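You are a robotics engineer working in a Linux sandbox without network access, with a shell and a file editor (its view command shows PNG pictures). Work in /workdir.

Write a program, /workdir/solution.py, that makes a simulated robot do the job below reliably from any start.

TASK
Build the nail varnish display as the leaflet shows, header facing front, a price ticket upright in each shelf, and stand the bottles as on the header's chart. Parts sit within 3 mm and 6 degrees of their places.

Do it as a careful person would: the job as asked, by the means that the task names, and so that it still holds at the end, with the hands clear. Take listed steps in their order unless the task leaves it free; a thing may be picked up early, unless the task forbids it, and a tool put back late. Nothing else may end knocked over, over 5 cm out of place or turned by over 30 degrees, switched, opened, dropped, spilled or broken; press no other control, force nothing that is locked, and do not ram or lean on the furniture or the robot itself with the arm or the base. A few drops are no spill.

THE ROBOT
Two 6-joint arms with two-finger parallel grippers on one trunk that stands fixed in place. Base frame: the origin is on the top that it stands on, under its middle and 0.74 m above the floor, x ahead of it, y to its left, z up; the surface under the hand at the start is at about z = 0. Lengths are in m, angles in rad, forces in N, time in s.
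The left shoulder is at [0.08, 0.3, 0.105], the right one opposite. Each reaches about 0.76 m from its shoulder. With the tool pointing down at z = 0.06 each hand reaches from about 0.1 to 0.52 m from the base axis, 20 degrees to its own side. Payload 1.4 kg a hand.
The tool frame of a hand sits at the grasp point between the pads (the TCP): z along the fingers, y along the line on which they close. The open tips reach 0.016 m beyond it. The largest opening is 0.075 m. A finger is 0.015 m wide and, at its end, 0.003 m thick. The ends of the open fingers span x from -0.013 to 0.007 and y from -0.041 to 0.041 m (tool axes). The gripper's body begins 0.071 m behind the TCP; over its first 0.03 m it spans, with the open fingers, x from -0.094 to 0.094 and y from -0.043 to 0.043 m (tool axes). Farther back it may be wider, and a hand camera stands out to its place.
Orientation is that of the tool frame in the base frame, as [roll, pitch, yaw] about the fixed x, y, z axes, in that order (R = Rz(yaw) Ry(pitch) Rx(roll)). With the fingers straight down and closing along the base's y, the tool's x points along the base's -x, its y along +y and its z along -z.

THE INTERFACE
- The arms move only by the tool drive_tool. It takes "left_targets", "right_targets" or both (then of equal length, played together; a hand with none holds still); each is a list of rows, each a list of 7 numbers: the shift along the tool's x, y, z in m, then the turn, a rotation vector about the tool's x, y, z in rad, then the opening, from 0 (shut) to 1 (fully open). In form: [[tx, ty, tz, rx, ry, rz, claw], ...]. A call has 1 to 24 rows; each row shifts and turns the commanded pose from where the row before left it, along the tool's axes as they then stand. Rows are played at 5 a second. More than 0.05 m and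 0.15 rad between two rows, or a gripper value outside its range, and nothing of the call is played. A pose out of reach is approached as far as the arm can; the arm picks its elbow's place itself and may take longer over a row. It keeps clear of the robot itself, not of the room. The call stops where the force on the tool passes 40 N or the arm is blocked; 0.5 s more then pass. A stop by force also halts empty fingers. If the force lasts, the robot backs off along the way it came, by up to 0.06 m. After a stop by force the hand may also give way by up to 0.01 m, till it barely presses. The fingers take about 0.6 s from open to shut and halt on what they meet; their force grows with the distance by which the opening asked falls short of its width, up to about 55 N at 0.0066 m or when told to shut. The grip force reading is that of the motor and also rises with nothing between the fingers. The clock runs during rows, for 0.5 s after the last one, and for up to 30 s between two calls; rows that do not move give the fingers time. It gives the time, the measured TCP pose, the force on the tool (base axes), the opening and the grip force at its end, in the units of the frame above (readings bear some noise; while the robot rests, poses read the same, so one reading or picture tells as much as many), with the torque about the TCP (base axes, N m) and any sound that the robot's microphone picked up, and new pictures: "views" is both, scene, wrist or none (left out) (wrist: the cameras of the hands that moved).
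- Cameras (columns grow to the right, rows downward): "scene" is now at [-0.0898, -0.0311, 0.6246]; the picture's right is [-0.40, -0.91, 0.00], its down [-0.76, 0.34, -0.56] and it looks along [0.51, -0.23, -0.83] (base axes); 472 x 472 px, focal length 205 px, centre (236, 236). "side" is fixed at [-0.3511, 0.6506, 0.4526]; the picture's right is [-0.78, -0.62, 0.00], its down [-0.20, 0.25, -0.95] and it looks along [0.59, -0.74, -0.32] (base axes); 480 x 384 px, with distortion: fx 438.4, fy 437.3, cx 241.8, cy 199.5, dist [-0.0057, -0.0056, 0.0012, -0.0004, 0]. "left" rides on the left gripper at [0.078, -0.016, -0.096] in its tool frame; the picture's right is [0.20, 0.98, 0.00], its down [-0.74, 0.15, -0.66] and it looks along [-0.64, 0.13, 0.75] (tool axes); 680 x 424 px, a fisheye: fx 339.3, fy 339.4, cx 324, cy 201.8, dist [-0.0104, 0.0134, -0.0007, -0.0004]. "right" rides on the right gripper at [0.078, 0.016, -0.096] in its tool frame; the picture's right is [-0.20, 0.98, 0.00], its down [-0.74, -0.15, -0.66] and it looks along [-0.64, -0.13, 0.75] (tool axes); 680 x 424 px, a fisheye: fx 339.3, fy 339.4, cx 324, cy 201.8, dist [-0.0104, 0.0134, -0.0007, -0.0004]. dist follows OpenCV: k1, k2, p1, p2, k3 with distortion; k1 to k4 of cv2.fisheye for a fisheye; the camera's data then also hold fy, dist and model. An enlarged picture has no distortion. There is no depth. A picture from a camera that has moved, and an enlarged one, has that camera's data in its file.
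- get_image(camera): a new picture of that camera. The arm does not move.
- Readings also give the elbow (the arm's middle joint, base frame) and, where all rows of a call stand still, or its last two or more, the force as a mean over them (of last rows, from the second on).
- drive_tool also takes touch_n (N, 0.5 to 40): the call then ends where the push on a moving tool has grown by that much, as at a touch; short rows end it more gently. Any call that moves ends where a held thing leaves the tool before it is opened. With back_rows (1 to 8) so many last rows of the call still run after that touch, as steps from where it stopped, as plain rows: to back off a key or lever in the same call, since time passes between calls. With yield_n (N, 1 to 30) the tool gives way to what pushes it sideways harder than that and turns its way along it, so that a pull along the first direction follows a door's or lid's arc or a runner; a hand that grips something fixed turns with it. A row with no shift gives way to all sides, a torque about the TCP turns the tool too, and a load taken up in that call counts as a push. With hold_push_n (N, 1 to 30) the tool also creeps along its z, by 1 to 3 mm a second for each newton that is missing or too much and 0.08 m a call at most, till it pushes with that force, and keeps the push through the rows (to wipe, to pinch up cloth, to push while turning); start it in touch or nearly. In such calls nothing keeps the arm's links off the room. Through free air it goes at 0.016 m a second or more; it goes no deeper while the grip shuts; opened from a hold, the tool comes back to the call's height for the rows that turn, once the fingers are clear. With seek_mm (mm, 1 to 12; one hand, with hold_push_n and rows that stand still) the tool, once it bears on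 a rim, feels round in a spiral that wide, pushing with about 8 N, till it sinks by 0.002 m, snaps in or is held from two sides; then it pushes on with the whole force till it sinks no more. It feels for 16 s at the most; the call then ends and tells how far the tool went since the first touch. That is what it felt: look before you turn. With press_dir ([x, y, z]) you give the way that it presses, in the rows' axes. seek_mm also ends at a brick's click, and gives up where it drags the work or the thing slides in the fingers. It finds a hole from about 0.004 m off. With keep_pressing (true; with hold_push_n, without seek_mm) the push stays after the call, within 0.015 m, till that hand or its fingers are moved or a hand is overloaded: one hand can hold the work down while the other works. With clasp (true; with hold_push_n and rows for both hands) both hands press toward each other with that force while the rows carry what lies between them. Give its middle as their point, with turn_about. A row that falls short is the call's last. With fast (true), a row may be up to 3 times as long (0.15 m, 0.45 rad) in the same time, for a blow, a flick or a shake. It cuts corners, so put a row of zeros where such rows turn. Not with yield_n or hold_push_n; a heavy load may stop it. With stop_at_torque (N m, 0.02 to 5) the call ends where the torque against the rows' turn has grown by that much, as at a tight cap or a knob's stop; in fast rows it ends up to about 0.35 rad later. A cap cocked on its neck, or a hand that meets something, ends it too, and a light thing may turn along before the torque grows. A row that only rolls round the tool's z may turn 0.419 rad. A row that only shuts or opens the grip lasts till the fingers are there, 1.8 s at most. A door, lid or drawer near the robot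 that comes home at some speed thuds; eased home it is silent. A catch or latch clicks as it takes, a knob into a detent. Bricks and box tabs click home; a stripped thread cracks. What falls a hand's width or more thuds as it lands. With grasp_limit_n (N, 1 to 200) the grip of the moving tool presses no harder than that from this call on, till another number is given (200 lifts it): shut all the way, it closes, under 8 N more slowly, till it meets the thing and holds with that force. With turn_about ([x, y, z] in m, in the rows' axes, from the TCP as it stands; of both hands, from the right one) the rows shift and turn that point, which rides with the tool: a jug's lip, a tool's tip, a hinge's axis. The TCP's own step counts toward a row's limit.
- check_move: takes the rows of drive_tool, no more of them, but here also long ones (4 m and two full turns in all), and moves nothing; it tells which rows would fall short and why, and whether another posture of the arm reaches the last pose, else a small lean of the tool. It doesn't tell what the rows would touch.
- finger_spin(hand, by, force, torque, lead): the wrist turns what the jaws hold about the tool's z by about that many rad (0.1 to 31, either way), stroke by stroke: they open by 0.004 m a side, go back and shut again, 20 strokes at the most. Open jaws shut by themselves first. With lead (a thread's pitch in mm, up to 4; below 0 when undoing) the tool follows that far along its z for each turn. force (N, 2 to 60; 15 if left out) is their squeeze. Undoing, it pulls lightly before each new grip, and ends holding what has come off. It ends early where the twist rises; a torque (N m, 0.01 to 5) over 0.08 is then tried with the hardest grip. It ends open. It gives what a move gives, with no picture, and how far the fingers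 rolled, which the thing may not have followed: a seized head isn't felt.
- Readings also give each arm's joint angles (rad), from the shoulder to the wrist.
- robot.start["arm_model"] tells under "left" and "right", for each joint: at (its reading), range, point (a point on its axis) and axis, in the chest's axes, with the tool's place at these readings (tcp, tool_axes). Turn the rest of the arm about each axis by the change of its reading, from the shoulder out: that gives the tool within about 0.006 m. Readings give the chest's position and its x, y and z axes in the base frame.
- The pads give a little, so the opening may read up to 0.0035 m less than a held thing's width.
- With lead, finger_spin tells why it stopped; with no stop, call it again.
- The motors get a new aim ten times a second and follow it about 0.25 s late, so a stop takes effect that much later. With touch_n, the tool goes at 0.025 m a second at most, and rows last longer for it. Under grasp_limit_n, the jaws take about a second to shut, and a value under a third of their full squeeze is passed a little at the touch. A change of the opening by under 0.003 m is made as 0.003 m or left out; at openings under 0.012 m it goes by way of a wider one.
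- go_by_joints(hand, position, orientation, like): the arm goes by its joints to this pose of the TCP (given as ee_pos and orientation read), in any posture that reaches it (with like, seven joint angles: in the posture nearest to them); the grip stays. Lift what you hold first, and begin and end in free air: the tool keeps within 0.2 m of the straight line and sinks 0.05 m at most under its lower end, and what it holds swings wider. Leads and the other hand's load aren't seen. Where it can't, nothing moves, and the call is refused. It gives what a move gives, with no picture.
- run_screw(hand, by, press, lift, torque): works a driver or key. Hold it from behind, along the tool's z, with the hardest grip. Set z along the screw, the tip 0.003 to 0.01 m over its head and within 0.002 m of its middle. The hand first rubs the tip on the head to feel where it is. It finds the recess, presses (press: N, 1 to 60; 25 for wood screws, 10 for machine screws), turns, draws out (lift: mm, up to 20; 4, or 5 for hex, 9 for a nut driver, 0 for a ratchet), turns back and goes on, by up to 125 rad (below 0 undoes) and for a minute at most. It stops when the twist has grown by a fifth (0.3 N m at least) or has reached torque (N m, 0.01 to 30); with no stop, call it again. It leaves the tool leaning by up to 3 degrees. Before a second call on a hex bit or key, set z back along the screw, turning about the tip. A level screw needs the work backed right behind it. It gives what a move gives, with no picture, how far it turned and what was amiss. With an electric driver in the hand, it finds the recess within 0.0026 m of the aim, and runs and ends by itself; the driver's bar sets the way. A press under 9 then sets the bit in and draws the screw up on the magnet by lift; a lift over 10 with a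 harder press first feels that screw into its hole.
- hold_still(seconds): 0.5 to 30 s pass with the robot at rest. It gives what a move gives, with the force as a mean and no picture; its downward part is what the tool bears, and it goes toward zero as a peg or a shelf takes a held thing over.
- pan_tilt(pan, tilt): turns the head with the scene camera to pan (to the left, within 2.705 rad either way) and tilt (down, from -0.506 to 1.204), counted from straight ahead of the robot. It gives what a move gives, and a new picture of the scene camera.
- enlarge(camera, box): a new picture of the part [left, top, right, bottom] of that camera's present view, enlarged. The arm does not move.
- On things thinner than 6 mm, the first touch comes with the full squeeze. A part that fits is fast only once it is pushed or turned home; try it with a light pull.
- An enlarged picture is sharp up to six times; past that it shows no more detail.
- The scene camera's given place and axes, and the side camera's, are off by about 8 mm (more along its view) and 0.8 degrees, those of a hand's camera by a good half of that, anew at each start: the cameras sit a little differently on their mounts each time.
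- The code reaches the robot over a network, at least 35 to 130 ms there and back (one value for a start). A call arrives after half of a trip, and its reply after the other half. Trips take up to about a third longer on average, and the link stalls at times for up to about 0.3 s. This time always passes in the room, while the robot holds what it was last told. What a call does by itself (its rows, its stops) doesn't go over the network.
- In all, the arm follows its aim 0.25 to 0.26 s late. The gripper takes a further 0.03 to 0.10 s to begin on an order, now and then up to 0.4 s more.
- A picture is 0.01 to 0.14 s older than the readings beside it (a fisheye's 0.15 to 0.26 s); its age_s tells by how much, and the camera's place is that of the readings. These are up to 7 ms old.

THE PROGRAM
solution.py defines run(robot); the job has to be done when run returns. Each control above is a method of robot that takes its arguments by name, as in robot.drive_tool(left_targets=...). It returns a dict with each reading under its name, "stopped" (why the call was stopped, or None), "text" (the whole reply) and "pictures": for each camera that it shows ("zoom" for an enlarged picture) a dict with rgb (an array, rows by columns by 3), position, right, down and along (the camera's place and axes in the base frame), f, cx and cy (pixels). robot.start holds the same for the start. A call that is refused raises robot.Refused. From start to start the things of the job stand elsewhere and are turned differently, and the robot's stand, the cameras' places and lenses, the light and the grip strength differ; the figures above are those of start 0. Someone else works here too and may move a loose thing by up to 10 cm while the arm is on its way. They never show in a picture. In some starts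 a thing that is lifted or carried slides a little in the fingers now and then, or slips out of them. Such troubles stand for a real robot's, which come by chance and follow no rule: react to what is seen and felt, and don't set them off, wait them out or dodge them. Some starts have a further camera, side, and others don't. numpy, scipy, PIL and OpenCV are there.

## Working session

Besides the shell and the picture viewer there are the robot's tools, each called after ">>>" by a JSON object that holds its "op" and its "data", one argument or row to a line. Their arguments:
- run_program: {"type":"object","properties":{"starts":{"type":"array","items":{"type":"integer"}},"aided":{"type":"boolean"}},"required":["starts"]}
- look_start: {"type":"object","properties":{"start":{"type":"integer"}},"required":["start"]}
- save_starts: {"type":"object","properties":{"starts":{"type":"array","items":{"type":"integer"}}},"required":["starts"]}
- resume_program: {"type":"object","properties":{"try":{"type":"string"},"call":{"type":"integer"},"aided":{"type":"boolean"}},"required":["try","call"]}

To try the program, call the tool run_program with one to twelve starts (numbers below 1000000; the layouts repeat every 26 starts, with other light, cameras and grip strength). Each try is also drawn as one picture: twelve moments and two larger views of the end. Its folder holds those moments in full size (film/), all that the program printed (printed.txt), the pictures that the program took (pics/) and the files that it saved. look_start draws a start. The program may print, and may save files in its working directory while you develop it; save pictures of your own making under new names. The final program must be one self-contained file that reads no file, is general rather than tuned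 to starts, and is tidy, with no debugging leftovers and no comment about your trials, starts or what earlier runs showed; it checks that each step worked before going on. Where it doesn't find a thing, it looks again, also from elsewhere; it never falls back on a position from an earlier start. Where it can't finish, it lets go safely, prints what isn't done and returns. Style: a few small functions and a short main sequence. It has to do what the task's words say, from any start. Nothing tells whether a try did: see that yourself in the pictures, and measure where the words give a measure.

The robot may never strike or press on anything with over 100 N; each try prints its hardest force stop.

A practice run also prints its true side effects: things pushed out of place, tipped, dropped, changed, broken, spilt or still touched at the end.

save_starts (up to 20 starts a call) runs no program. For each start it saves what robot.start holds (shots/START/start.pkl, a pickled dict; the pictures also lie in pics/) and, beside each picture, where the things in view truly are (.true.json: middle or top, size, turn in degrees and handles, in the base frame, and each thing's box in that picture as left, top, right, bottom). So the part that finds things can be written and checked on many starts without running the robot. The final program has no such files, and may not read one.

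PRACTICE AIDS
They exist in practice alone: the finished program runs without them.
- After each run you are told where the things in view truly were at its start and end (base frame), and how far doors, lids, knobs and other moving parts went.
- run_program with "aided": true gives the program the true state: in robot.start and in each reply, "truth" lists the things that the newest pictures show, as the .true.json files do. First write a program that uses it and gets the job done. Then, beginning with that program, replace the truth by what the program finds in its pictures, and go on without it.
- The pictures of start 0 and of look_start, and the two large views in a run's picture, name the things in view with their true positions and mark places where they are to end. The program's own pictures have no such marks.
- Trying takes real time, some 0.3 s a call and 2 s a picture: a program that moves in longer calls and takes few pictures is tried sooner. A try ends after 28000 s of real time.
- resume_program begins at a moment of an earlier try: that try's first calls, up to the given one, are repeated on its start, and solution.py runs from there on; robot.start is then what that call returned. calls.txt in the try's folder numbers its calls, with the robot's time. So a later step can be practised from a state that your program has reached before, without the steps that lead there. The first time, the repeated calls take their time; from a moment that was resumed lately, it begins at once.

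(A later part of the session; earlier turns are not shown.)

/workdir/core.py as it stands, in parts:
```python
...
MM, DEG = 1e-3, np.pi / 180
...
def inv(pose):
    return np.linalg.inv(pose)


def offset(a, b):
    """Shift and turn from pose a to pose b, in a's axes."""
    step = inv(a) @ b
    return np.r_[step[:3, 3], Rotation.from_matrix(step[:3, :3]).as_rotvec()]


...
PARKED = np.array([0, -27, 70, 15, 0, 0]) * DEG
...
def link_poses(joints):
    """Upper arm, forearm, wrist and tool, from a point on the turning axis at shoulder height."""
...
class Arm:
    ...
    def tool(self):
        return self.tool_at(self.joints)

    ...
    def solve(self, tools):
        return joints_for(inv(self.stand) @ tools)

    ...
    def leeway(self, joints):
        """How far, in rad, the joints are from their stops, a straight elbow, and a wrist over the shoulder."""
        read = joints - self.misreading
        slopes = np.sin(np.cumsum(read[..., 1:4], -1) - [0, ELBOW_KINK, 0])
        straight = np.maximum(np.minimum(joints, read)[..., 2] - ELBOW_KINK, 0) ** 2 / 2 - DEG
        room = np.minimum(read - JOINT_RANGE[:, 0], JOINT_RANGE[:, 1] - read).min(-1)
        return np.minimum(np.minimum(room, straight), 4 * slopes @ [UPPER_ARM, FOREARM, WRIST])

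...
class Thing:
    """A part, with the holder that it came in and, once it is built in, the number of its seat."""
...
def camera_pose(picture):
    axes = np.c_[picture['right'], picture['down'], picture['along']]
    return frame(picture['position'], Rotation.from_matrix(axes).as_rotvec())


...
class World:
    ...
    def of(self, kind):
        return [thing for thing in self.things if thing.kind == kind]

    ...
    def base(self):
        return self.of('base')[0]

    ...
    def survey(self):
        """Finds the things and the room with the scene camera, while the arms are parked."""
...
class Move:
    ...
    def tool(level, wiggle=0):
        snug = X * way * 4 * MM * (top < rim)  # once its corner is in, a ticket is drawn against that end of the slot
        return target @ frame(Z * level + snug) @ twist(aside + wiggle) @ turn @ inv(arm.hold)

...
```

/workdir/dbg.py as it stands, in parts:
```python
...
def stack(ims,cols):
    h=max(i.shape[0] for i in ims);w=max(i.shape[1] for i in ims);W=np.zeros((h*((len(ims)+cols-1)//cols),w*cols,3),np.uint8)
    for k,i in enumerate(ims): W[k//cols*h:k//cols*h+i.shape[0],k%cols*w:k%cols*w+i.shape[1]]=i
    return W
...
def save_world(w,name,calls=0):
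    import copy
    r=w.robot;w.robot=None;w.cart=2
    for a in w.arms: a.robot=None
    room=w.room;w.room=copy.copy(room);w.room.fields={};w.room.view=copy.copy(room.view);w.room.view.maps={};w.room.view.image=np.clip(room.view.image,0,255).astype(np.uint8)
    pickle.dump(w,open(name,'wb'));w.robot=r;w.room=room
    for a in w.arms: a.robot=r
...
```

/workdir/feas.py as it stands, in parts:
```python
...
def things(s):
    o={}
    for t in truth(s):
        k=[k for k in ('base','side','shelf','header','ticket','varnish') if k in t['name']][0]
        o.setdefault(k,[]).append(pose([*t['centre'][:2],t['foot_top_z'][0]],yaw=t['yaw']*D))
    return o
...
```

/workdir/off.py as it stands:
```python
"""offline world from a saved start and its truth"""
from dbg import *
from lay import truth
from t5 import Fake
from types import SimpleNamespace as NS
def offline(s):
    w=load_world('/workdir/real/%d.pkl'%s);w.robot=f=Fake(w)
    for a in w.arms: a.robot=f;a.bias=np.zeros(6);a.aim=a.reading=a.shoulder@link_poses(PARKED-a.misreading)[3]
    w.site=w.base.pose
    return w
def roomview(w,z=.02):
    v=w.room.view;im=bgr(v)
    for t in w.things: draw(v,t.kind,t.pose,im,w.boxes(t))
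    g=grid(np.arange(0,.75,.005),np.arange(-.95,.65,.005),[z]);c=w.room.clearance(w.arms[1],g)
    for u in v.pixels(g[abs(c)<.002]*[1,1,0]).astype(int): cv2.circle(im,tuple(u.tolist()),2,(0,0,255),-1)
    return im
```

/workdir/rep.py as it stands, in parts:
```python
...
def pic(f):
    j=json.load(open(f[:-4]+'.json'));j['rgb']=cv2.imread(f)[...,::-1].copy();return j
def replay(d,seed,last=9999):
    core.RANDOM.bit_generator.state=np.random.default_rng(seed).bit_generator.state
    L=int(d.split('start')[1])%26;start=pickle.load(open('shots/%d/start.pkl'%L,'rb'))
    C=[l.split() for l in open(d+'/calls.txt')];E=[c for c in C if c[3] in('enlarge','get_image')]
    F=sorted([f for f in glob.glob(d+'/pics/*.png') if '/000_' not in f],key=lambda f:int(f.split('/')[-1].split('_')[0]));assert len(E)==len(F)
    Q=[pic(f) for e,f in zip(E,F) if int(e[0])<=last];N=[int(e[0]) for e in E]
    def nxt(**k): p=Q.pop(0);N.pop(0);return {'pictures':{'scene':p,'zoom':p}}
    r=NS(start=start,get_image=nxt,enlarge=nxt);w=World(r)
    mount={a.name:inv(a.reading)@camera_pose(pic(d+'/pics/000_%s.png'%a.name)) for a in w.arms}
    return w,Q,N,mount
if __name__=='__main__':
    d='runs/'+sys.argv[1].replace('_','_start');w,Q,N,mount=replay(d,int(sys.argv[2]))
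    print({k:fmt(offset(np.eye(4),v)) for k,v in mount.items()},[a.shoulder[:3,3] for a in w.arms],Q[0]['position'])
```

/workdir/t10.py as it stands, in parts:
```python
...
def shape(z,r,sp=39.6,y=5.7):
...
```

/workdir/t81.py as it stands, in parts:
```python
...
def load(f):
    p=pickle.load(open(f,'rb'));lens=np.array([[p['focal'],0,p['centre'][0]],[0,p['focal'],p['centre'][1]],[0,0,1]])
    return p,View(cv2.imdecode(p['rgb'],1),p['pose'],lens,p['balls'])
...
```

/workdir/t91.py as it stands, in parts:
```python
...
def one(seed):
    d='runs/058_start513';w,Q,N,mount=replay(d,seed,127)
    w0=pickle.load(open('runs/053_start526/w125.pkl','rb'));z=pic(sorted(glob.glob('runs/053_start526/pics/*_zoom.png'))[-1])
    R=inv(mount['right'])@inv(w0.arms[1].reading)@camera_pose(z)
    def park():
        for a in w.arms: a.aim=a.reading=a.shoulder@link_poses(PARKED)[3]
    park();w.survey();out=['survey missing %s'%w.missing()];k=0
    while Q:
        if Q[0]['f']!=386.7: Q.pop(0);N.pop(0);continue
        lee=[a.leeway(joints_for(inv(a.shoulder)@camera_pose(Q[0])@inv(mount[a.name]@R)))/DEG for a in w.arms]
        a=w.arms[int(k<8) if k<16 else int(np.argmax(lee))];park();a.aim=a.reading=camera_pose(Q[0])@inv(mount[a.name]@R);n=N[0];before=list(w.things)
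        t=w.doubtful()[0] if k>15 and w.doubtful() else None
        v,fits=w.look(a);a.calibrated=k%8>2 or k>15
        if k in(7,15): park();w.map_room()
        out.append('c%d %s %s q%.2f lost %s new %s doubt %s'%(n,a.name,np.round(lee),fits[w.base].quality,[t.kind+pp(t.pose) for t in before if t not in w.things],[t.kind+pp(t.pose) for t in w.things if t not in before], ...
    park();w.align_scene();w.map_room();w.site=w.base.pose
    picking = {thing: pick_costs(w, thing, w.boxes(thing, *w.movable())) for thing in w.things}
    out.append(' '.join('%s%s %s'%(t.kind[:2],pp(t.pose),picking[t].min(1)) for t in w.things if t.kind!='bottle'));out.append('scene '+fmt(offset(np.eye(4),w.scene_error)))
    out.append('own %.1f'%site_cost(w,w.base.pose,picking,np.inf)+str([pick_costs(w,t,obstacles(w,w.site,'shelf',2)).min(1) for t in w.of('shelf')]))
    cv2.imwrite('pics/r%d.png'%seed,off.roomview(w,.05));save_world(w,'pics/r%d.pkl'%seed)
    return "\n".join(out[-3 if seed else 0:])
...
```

View /workdir/pics/b.png

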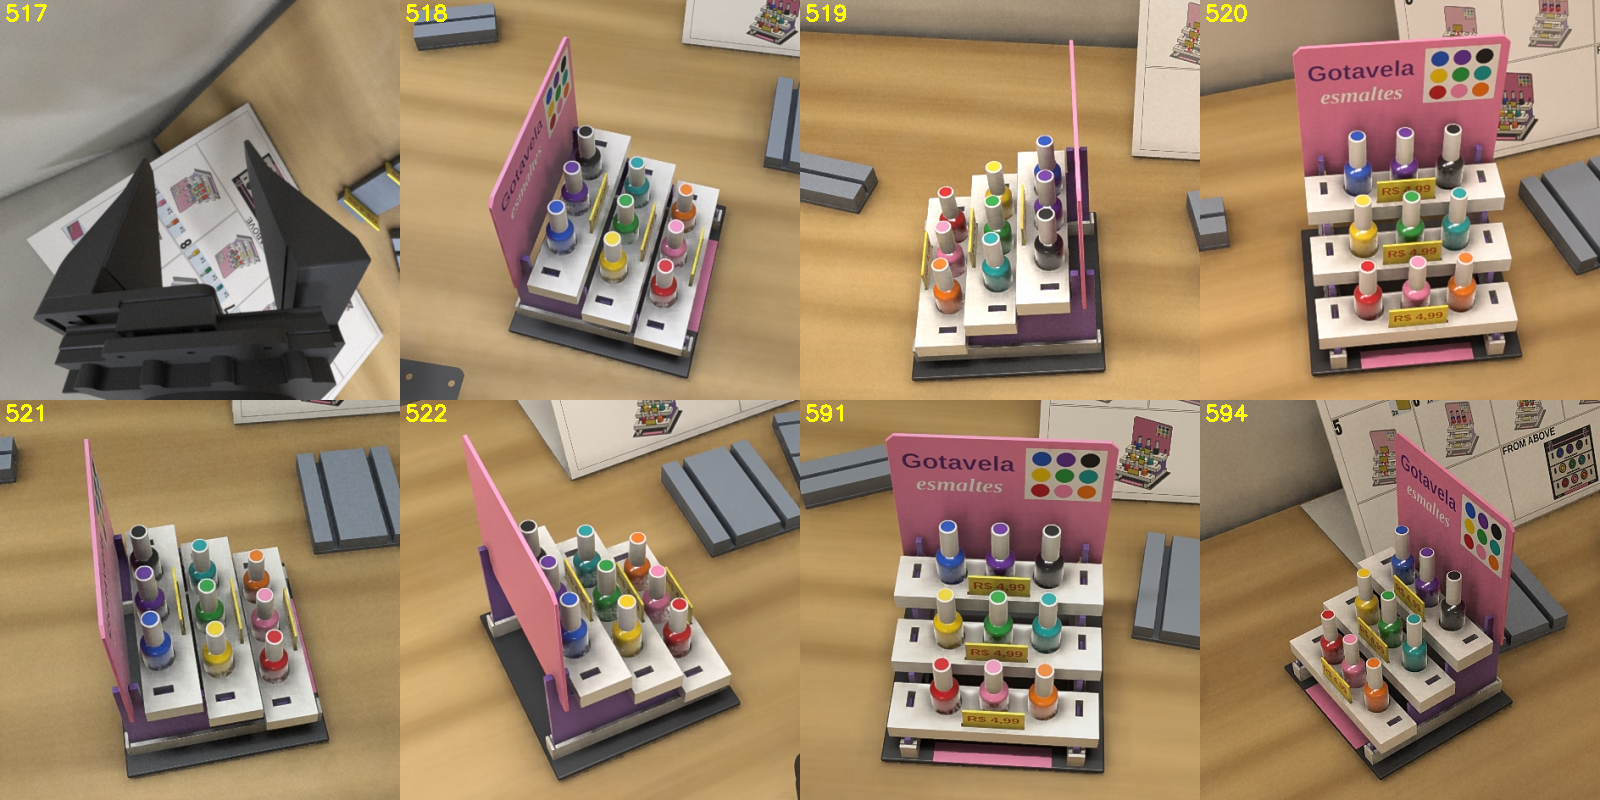

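View /workdir/pics/a.png

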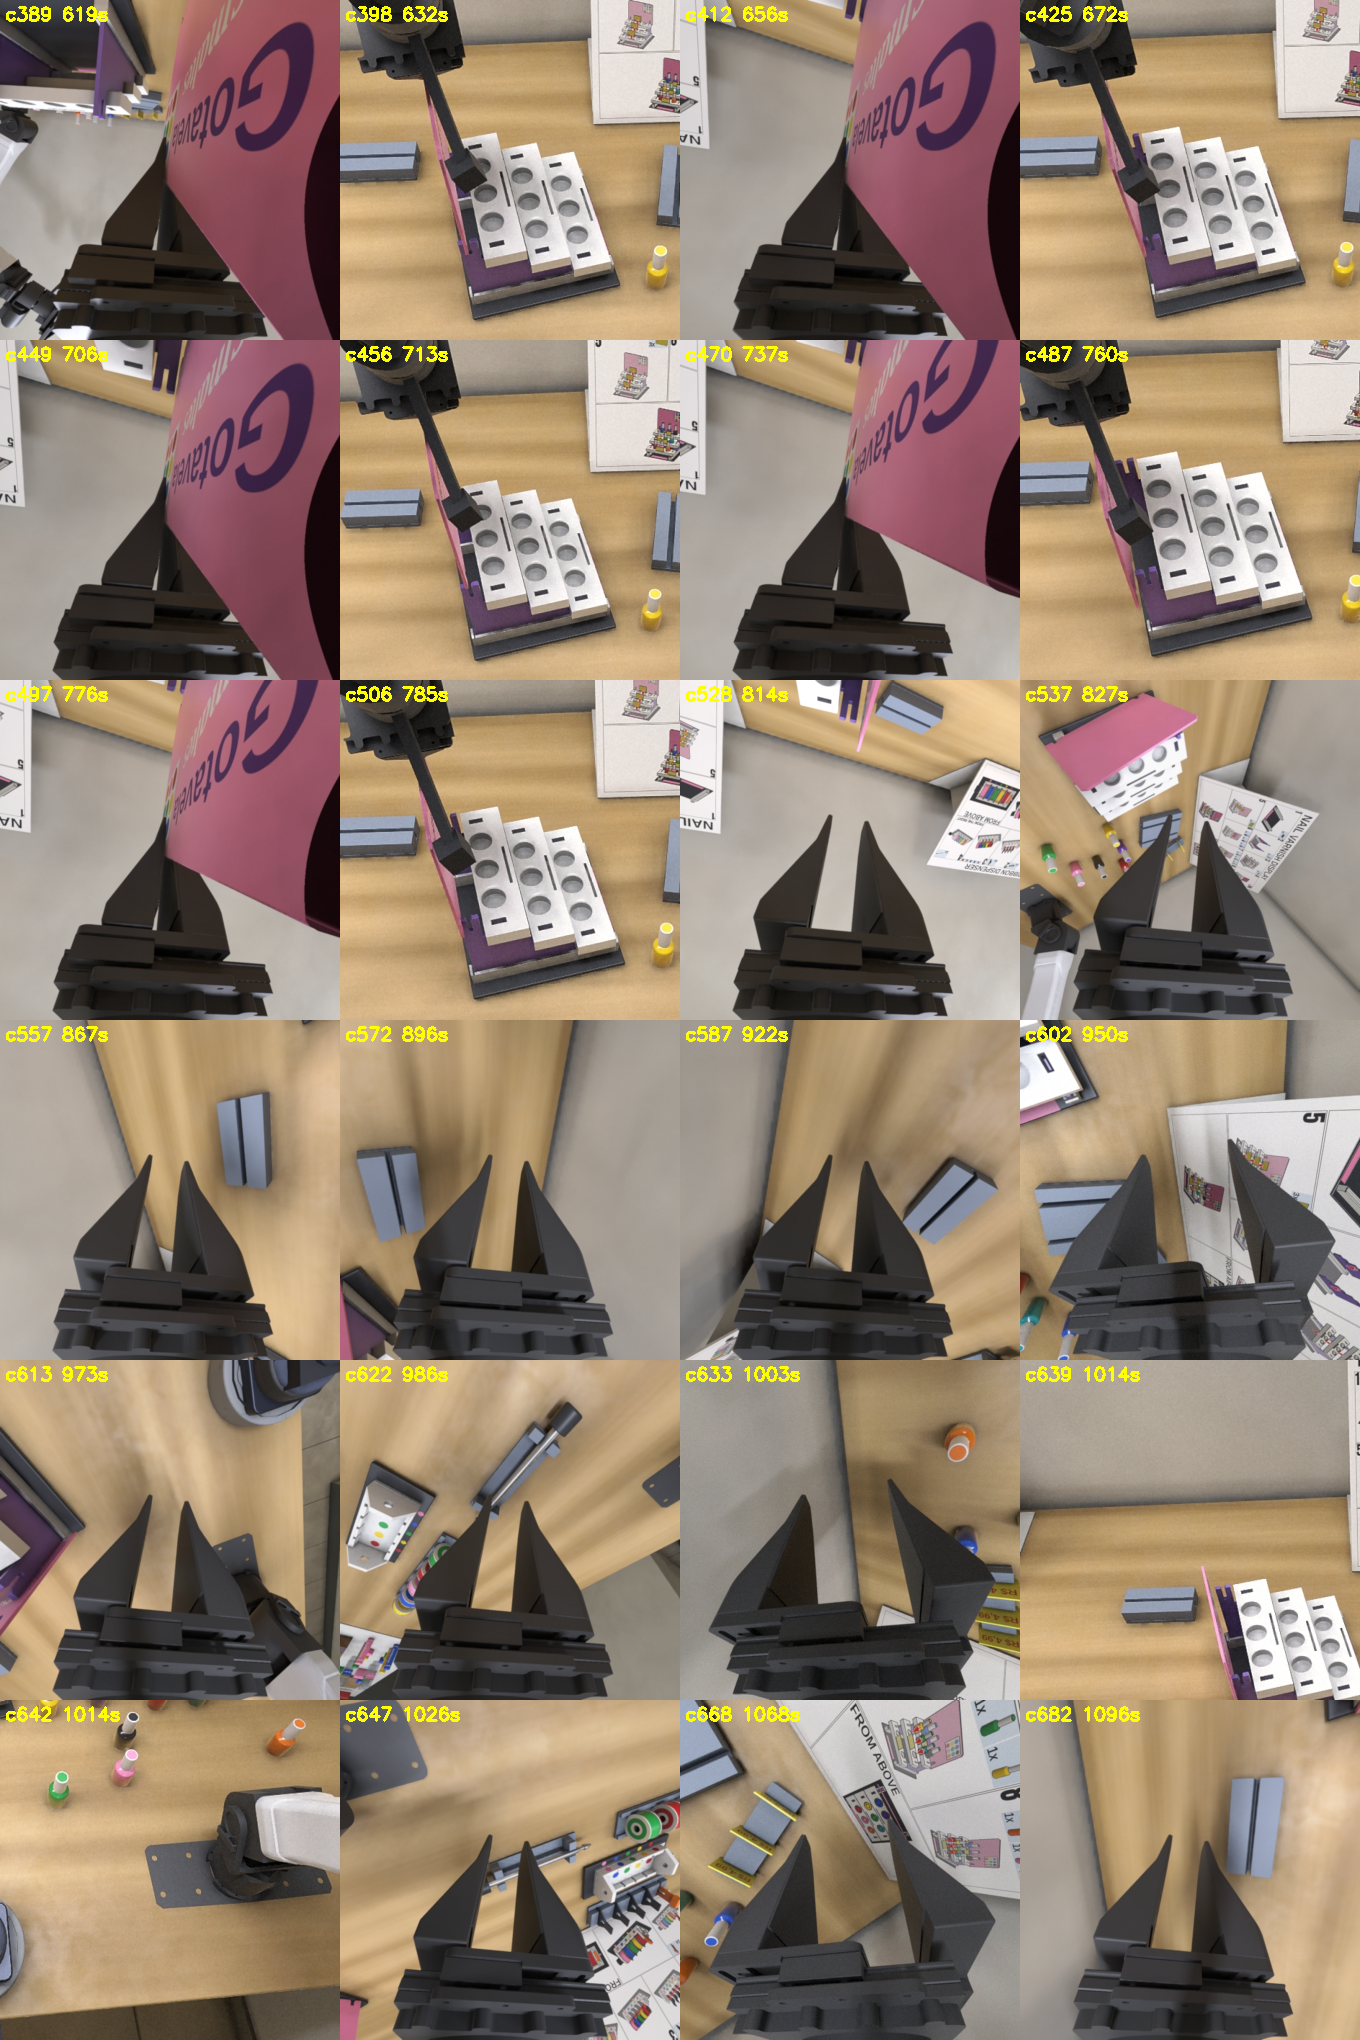

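```bash
cd /workdir && python3 - <<'E'
from rep import *
d='runs/059_start517'
C=[l.split() for l in open(d+'/calls.txt')];E=[c for c in C if c[3] in('enlarge','get_image')]
F=sorted([f for f in glob.glob(d+'/pics/*.png') if '/000_' not in f],key=lambda f:int(f.split('/')[-1].split('_')[0]))
M={int(e[0]):f for e,f in zip(E,F) if e[3]=='enlarge'}
K=[n for n in M if 370<n<530];print(K);H=[];S=[]
for n in K:
    p=pic(M[n]);im=cv2.imread(M[n])
    if p['f']==386.7: im=cv2.resize(im[:200,200:500],(390,260));H.append(im);print(n,p['position'])
    else: h=im.shape[0];im=cv2.resize(im[int(.15*h):int(.85*h),int(.2*h):int(.5*h)],(195,455),interpolation=cv2.INTER_CUBIC);S.append(im)
    cv2.putText(im,str(n),(5,20),0,.6,(0,255,255),2)
cv2.imwrite('pics/a.png',stack(H,4));cv2.imwrite('pics/b.png',stack(S,8))
E
grep -A32 "MOVE header" runs/045_start257/log.txt | cut -c1-170
```

```text
[376, 389, 391, 396, 398, 405, 407, 412, 414, 423, 425, 434, 436, 449, 451, 454, 456, 463, 465, 470, 472, 485, 487, 490, 492, 497, 499, 504, 506, 519, 521, 528]
376 [0.4853, 0.3565, 0.1631]
389 [0.474, 0.3144, 0.1545]
396 [0.2602, 0.0732, 0.2486]
405 [0.2593, 0.0817, 0.2563]
412 [0.2594, 0.0823, 0.2349]
423 [0.2586, 0.0828, 0.2347]
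434 [0.2578, 0.0805, 0.2343]
449 [0.2565, 0.0856, 0.2116]
454 [0.2628, 0.0761, 0.2545]
463 [0.2591, 0.0829, 0.2552]
470 [0.2619, 0.0814, 0.244]
485 [0.2564, 0.0865, 0.222]
490 [0.2637, 0.0746, 0.2649]
497 [0.2594, 0.0818, 0.2623]
504 [0.2587, 0.083, 0.2438]
519 [0.2567, 0.0844, 0.2213]
528 [0.2172, 0.0779, 0.2614]
 693  667 c404 MOVE header 0 left 1.7 (504 219 5 y-92) -> (356 93 90 y10) pad(45 0 115) w3 tilt 50
 700  678 c411 look 062 left ba:0.53/0.34 he:0.47/0.69 
 714  699 c424 look 063 left ba:0.54/0.30 he*:0.65/0.43 si1:0.75/0.34 
 716  699 c426 glance 064g ba:0.59/0.05 he*:0.77/0.75 si1:0.78/0.24 si0:0.00/0.00 base 3.6 -1.2 1.7 0.0 -0.0 -0.2 | load -0.4 0.9 7.3 0.0 -0.3 -0.1 | 3.8 -0.0
 716  699 c426   gap 2.2 hold 2.0 -0.4 8.3 -0.1 -0.6 0.4
 728  709 c431 look 065 left he*:0.62/0.33 
 729  709 c433 glance 066g ba:0.75/0.41 base 0.3 -0.9 3.5 0.0 0.1 -0.4 | load 0.0 0.0 0.0 0.0 0.0 -0.0 | 
 746  726 c440 look 067 left he*:0.63/0.39 
 748  726 c442 glance 068g ba:0.78/0.40 base 0.2 -0.9 3.8 0.1 0.0 -0.4 | load -0.0 0.0 -0.0 0.0 0.0 -0.0 | 
 759  735 c446    peck goal 12 0.3 -0.8 10.0 0.2 0.1 0.2 aside [0. 0.] way 0
 764  738 c448    peck goal 4 -0.0 -0.9 2.3 -0.0 -0.2 0.2 aside [0. 0.] way 0
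 768  741 c450    peck goal -3 0.8 -1.4 -0.2 -0.4 -0.5 -0.2 aside [0. 0.] way 0
 768  741 c450   lower -0.2 calls 11
 770  741 c451 look 069 left he*:0.62/0.42 si1:0.99/0.06 
 772  741 c453 glance 070g ba:0.77/0.38 base 0.1 -1.0 3.8 0.1 0.1 -0.5 | load -0.0 0.0 -0.0 -0.0 0.0 0.0 | 
 780  750 c460 look 071 left he0:0.65/0.66 
 780  750 c460   placed 1.8 -1.0 0.3 -0.1 1.0 0.5
 780  750 c460 CHECKPOINT
 781  750 c460 MOVE ticket 0 right 2.4 (487 -307 7 y107) -> (365 46 92 y11) pad(0 0 26) w2 tilt 30
 788  764 c469 look 072 right ti:0.53/0.76 
 802  784 c484 look 073 right ti*:0.61/0.54 
 802  784 c484   gap 1.1 hold -1.0 0.8 1.5 0.2 0.4 -0.0
 812  791 c489 look 074 right ti*:0.71/0.55 sh2:0.76/0.61 
 827  807 c495   settle 6 -3.2 1.0 -4.8 -0.5 -0.5 0.1 bias 0.8 1.5 3.4 -0.1 -0.3 -0.0
 828  807 c496 look 075 right ti*:0.68/0.54 sh2:0.78/0.63 
 838  815 c500    peck goal 2 1.4 -0.7 9.2 0.6 -0.8 -0.0 aside [0. 0.] way 1
 840  815 c501 look 076 right ti*:0.67/0.50 sh2:0.74/0.61 
 840  815 c501    peck goal 2 -0.0 -1.2 9.3 1.3 1.0 0.1 aside [0. 0.] way 1
 852  824 c505    peck goal 2 0.5 -0.5 8.7 0.4 -0.7 -0.1 aside [-0.8  0.4] way 1
 853  824 c506 look 077 right ti*:0.69/0.49 sh2:0.73/0.61 
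 853  824 c506    peck goal 2 1.3 -0.9 8.5 -0.0 -1.2 -0.3 aside [-0.8  0.4] way 1
 862  832 c510    peck goal 2 1.3 1.1 8.5 0.5 -0.8 -0.0 aside [-1.   0.7] way 1
 864  832 c511 look 078 right ti*:0.64/0.33 sh2:0.71/0.58 
```

View /workdir/pics/a.png

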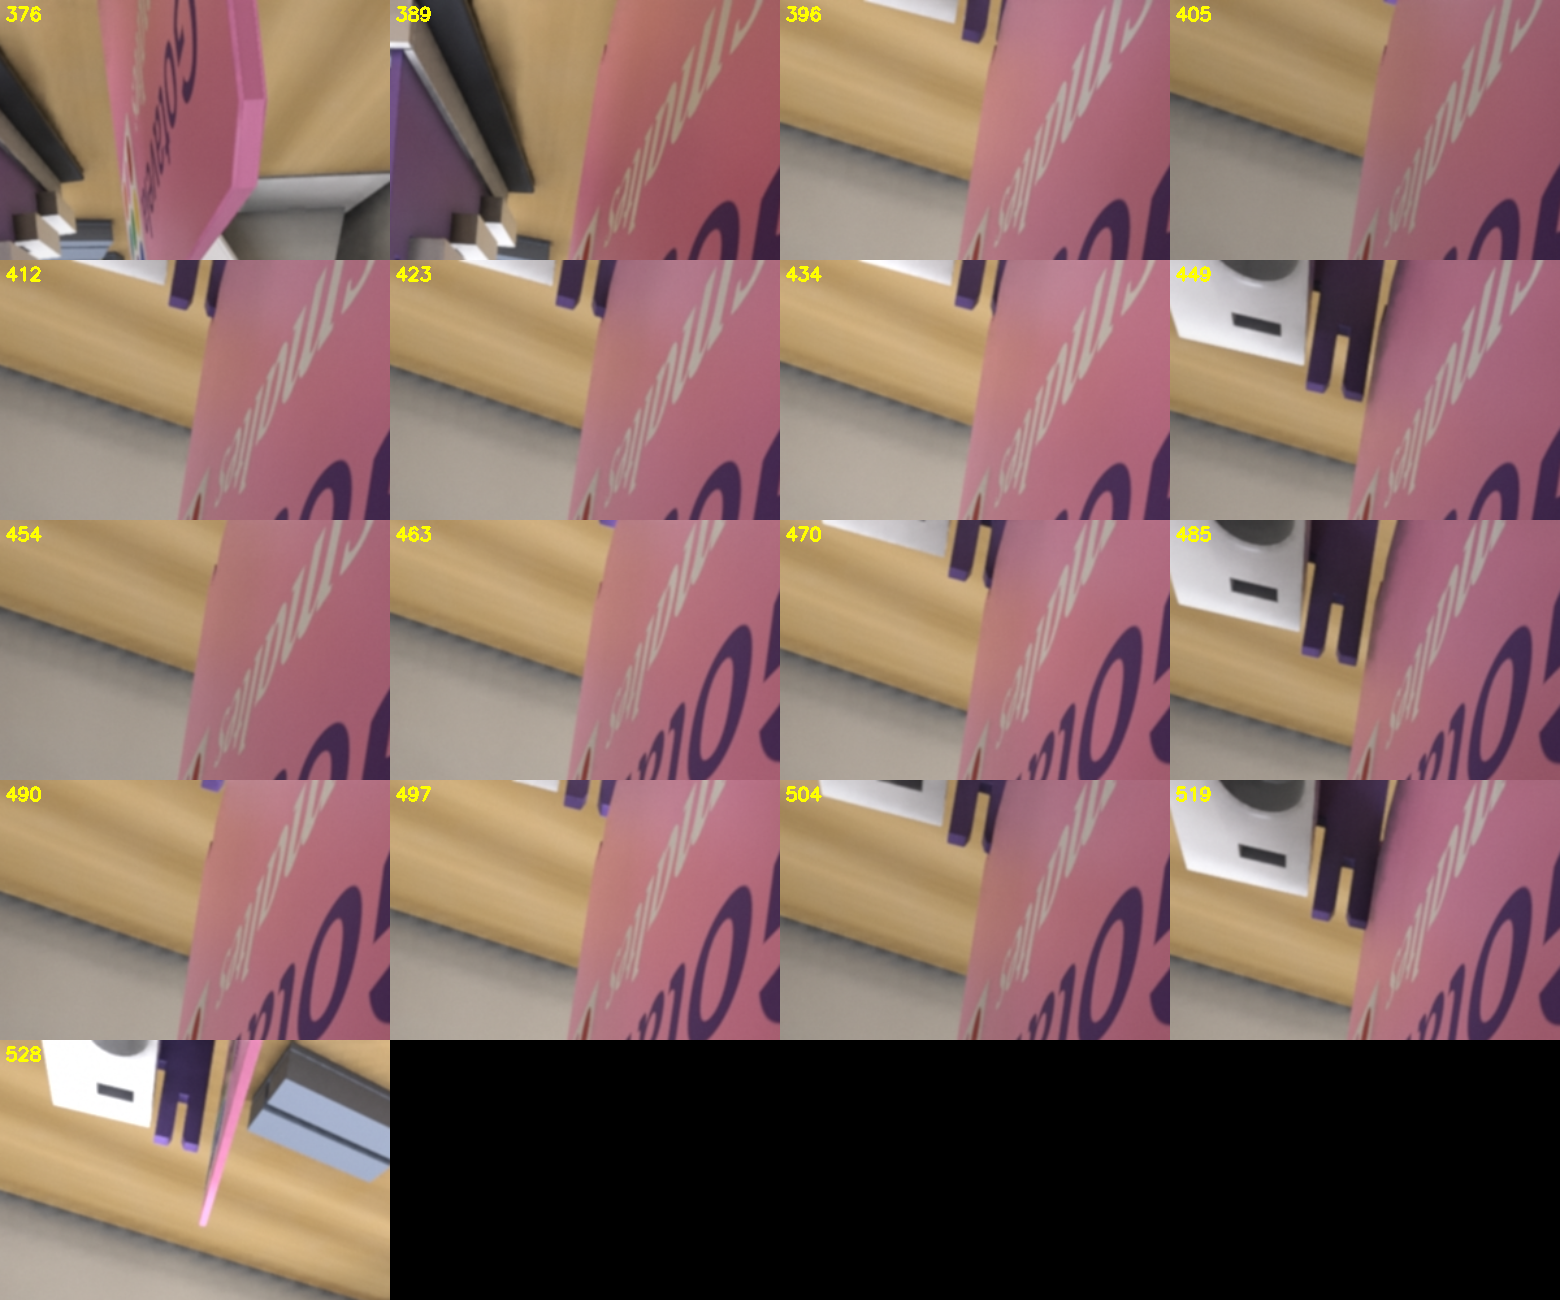

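View /workdir/pics/b.png

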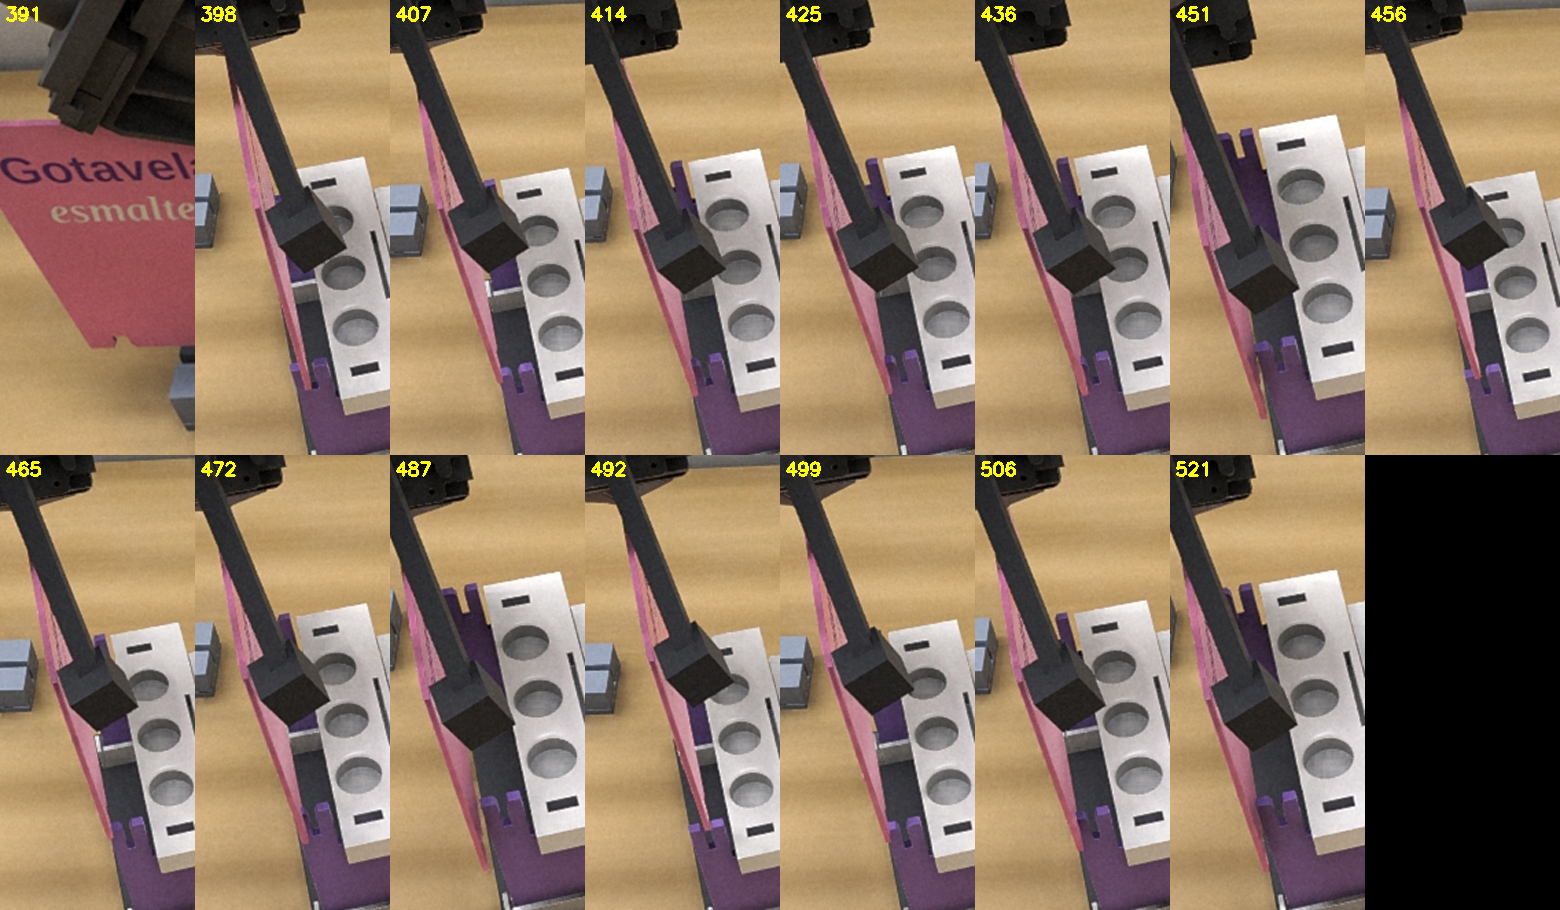

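```bash
cd /workdir && cat > t93.py <<'E'
from rep import *
import off
d='runs/059_start517'
C=[l.split() for l in open(d+'/calls.txt')];E=[c for c in C if c[3] in('enlarge','get_image')]
F=sorted([f for f in glob.glob(d+'/pics/*.png') if '/000_' not in f],key=lambda f:int(f.split('/')[-1].split('_')[0]))
M={int(e[0]):f for e,f in zip(E,F)}
w,Q,N,mount=replay(d,0,20)
w0=pickle.load(open('runs/053_start526/w125.pkl','rb'));z=pic(sorted(glob.glob('runs/053_start526/pics/*_zoom.png'))[-1])
R=inv(mount['right'])@inv(w0.arms[1].reading)@camera_pose(z)
def park():
    for a in w.arms: a.aim=a.reading=a.shoulder@link_poses(PARKED)[3]
def look(n,a,things=[]):
    p=pic(M[n]);Q[:]=[p];N[:]=[n];park();a.aim=a.reading=camera_pose(p)@inv(mount[a.name]@R)
    if a.load: a.load.pose=a.tool@a.hold
    return w.look(a,things)
if __name__=='__main__':
    H=[n for n in sorted(M) if n<376 and json.load(open(M[n][:-4]+'.json'))['f']==386.7]
    for n in H:
        p=json.load(open(M[n][:-4]+'.json'));print(n,[int(a.leeway(a.solve(camera_pose(p)@inv(mount[a.name]@R)))/DEG) for a in w.arms],np.round(p['position'],2),end=' | ')
    cv2.imwrite('pics/a.png',stack([cv2.putText(cv2.resize(cv2.imread(M[n]),(200,200),interpolation=cv2.INTER_AREA),str(n),(5,20),0,.6,(0,255,255),2) for n in H+[376,389]],9))
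E
python3 t93.py
```

```text
22 [-15, 14] [0.12 0.11 0.29] | 29 [-54, 10] [ 0.35 -0.06  0.38] | 34 [4, 21] [ 0.17 -0.1   0.22] | 39 [-39, 8] [ 0.26 -0.    0.32] | 46 [-39, 18] [ 0.35 -0.13  0.21] | 53 [-24, 45] [ 0.12 -0.08  0.17] | 58 [-48, 58] [ 0.24 -0.12  0.14] | 63 [-30, 10] [0.28 0.02 0.26] | 70 [11, -9] [ 0.15 -0.04  0.28] | 77 [11, -59] [0.34 0.21 0.36] | 82 [28, 3] [0.17 0.13 0.19] | 87 [17, -31] [0.27 0.06 0.25] | 92 [9, -46] [0.25 0.26 0.21] | 97 [27, -43] [0.11 0.17 0.2 ] | 104 [20, -41] [0.34 0.18 0.21] | 111 [22, -29] [0.22 0.06 0.22] | 116 [-5, 23] [ 0.27 -0.36  0.22] | 119 [-5, 10] [ 0.18 -0.44  0.26] | 126 [8, -8] [0.13 0.   0.25] | 131 [-36, 19] [ 0.43 -0.31  0.28] | 138 [-5, 45] [ 0.3  -0.17  0.15] | 147 [-5, 47] [ 0.32 -0.18  0.14] | 152 [-19, 35] [ 0.29 -0.08  0.15] | 159 [-22, 36] [ 0.29 -0.08  0.16] | 164 [-18, 39] [ 0.29 -0.08  0.14] | 177 [-15, 43] [ 0.29 -0.08  0.13] | 184 [-30, 34] [ 0.3  -0.1   0.16] | 191 [-5, 54] [ 0.29 -0.11  0.13] | 202 [-5, 57] [ 0.33 -0.12  0.12] | 207 [-42, 15] [ 0.43 -0.07  0.13] | 214 [-43, 15] [ 0.43 -0.06  0.12] | 223 [-40, 21] [ 0.43 -0.06  0.1 ] | 230 [-42, 18] [ 0.44 -0.09  0.12] | 235 [-56, 39] [ 0.21 -0.09  0.12] | 246 [-57, 44] [ 0.2  -0.09  0.1 ] | 251 [17, 35] [ 0.26 -0.03  0.14] | 258 [15, 34] [ 0.26 -0.03  0.14] | 265 [22, 39] [ 0.26 -0.02  0.13] | 272 [17, 34] [ 0.25 -0.03  0.15] | 279 [7, 30] [0.21 0.12 0.08] | 292 [17, 23] [0.21 0.13 0.06] | 297 [34, 51] [0.23 0.01 0.13] | 304 [35, 52] [0.23 0.01 0.13] | 309 [38, 56] [0.23 0.02 0.12] | 316 [40, 57] [0.23 0.02 0.11] | 323 [34, 53] [0.22 0.01 0.13] | 332 [11, -20] [0.57 0.22 0.07] | 343 [6, -17] [0.57 0.2  0.04] | 348 [28, 45] [0.2  0.02 0.15] | 355 [25, 44] [0.2  0.01 0.16] | 362 [32, 47] [0.2  0.02 0.14] | 369 [25, 43] [0.19 0.01 0.16] | 
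```

View /workdir/pics/a.png

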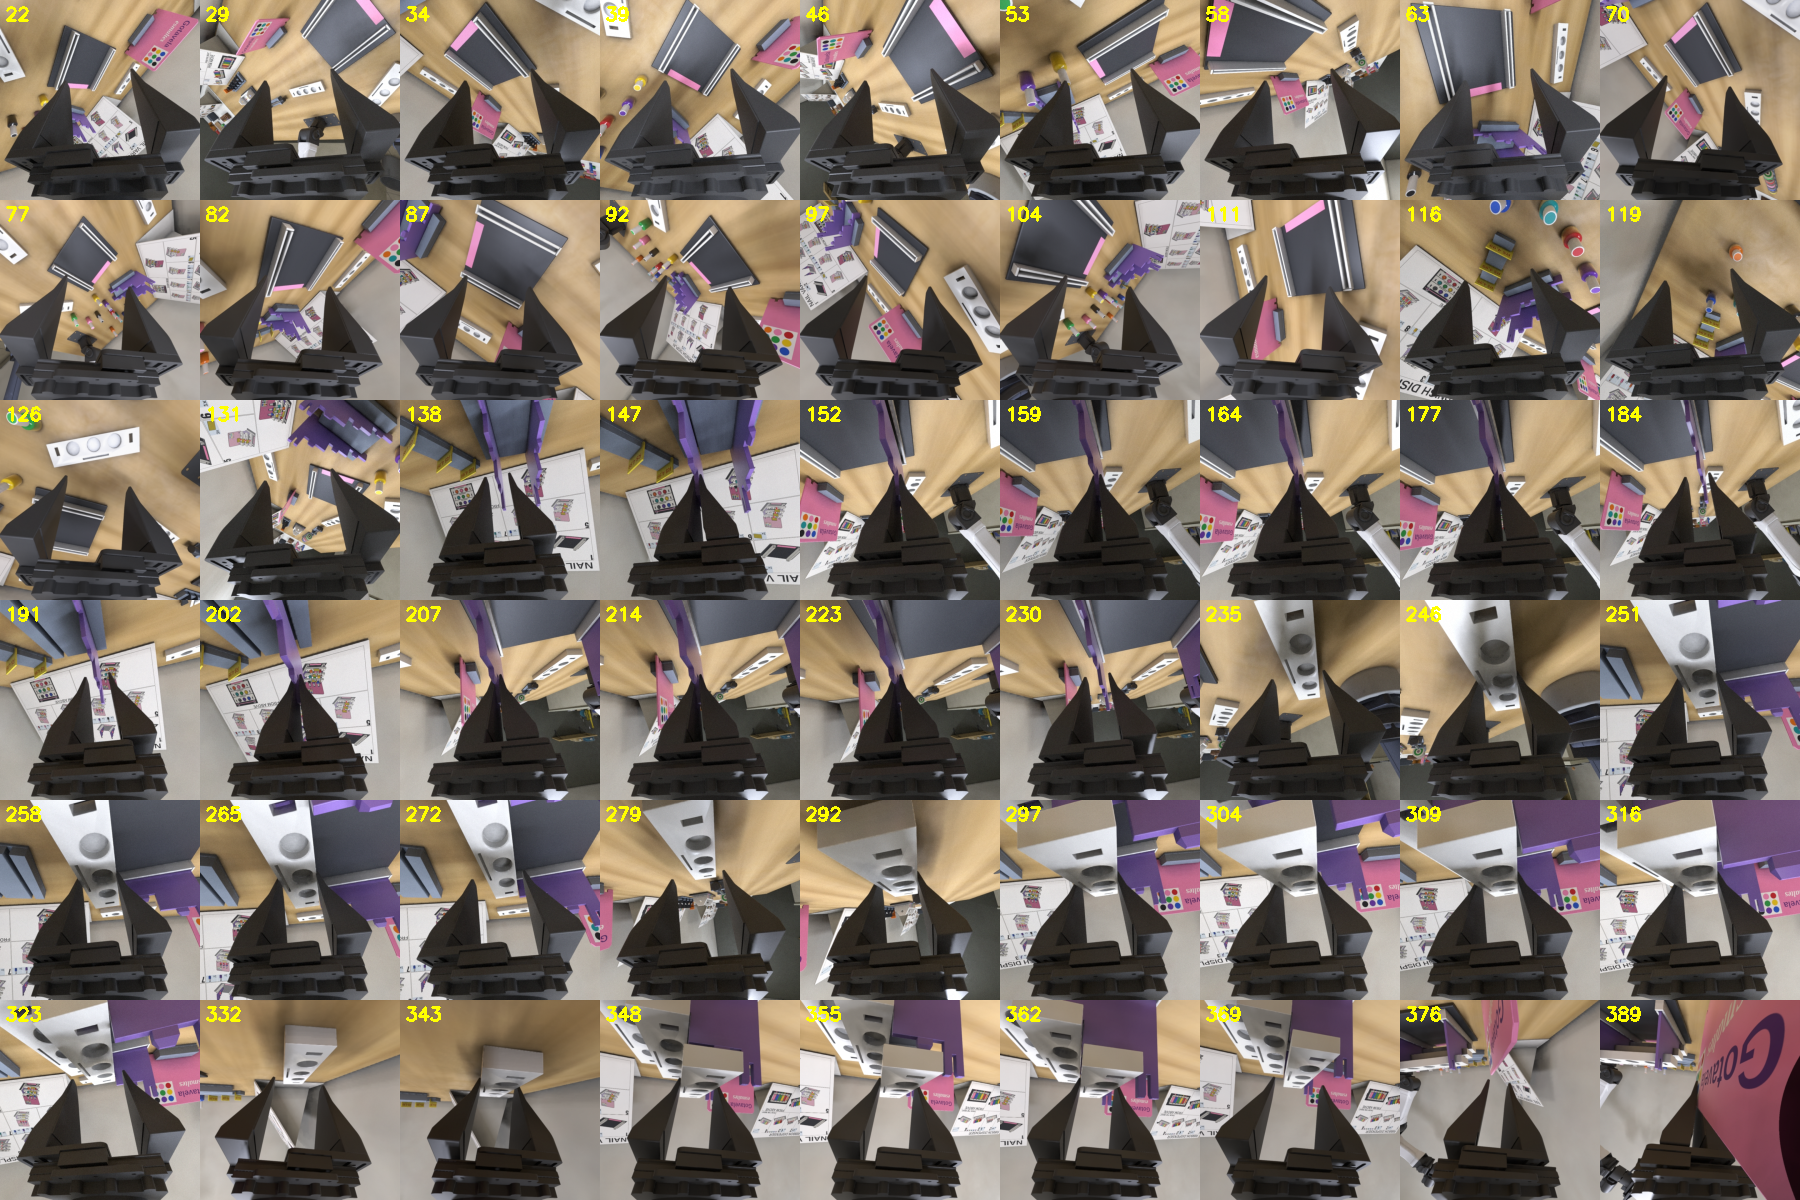

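```bash
cd /workdir && cat > t94.py <<'E'
from t93 import *
H=[n for n in sorted(M) if n<=376 and json.load(open(M[n][:-4]+'.json'))['f']==386.7]
park();w.survey();hd=w.of('header')[0];w.things=w.of('base');print(pp(w.base.pose))
def seat(kind,k):
    t=Thing(kind,w.seat(kind,k),0*X);t.seat=k;t.sure=True;t.racked=False;w.things.append(t)
A={184:('side',0),230:('side',1),272:('shelf',0),323:('shelf',1),369:('shelf',2)}
for n in H:
    a=w.arms[0 if 70<=n<=111 or n==126 or n>330 else 1];a.gap=.075 if n<135 else .003 if n<231 or n>370 else .043
    if n in A: seat(*A[n])
    before=a.errors.copy();b0=w.base.pose;f=look(n,a)[1][w.base]
    if f.seen>.05 and a is w.arms[0]: print(n,a.name,'%.2f/%.2f'%(f.quality,f.seen),fmt(offset(b0,f.pose)),'|',pp(w.base.pose))
a.calibrated=True;w.things.append(hd);hd.sure=False;print(pp(hd.pose));f=look(376,a,[hd])[1][hd];print(pp(hd.pose),f.quality)
a.gap=.003;p=pic(M[389]);a.reading=camera_pose(p)@inv(mount['left']@R);print(fmt(offset(hd.pose,a.tool)))
save_world(w,'pics/w517.pkl')
E
python3 t94.py
```

```text
(346 41 0 y10)
70 left 0.72/1.00 10.6 -6.3 3.9 0.9 -0.8 -2.9 | (346 41 0 y10)
77 left 0.63/0.97 -5.9 -6.5 -1.1 -0.6 0.1 -0.1 | (346 41 0 y10)
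82 left 0.67/0.94 0.3 -2.4 1.6 -0.0 0.4 -0.2 | (346 41 0 y10)
87 left 0.75/0.95 0.0 0.4 1.5 -0.4 0.0 0.2 | (346 41 0 y11)
92 left 0.73/0.98 -0.8 0.1 0.4 -0.3 -0.1 0.1 | (346 41 0 y11)
97 left 0.66/1.00 -0.1 0.7 0.8 0.1 0.2 -0.2 | (346 41 0 y10)
104 left 0.75/0.75 -0.8 -2.4 0.5 -0.0 0.1 -0.1 | (346 41 0 y10)
111 left 0.71/0.89 1.1 0.1 -0.3 -0.2 -0.1 0.1 | (346 41 0 y11)
126 left 0.70/0.43 -2.9 0.8 -0.1 0.1 0.4 -0.4 | (346 41 0 y10)
348 left 0.31/0.06 -2.2 0.1 -0.8 0.0 0.1 0.3 | (346 41 0 y10)
355 left 0.17/0.08 2.4 -0.2 0.9 -0.1 -0.1 0.0 | (346 41 0 y10)
376 left 0.50/0.40 0.2 4.5 3.2 0.2 0.1 -0.2 | (345 43 0 y10)
(481 238 6 y-92)
(481 238 6 y-92) 0.5374173681818857
38.2 -9.7 147.6 2.6 130.3 5.4
```

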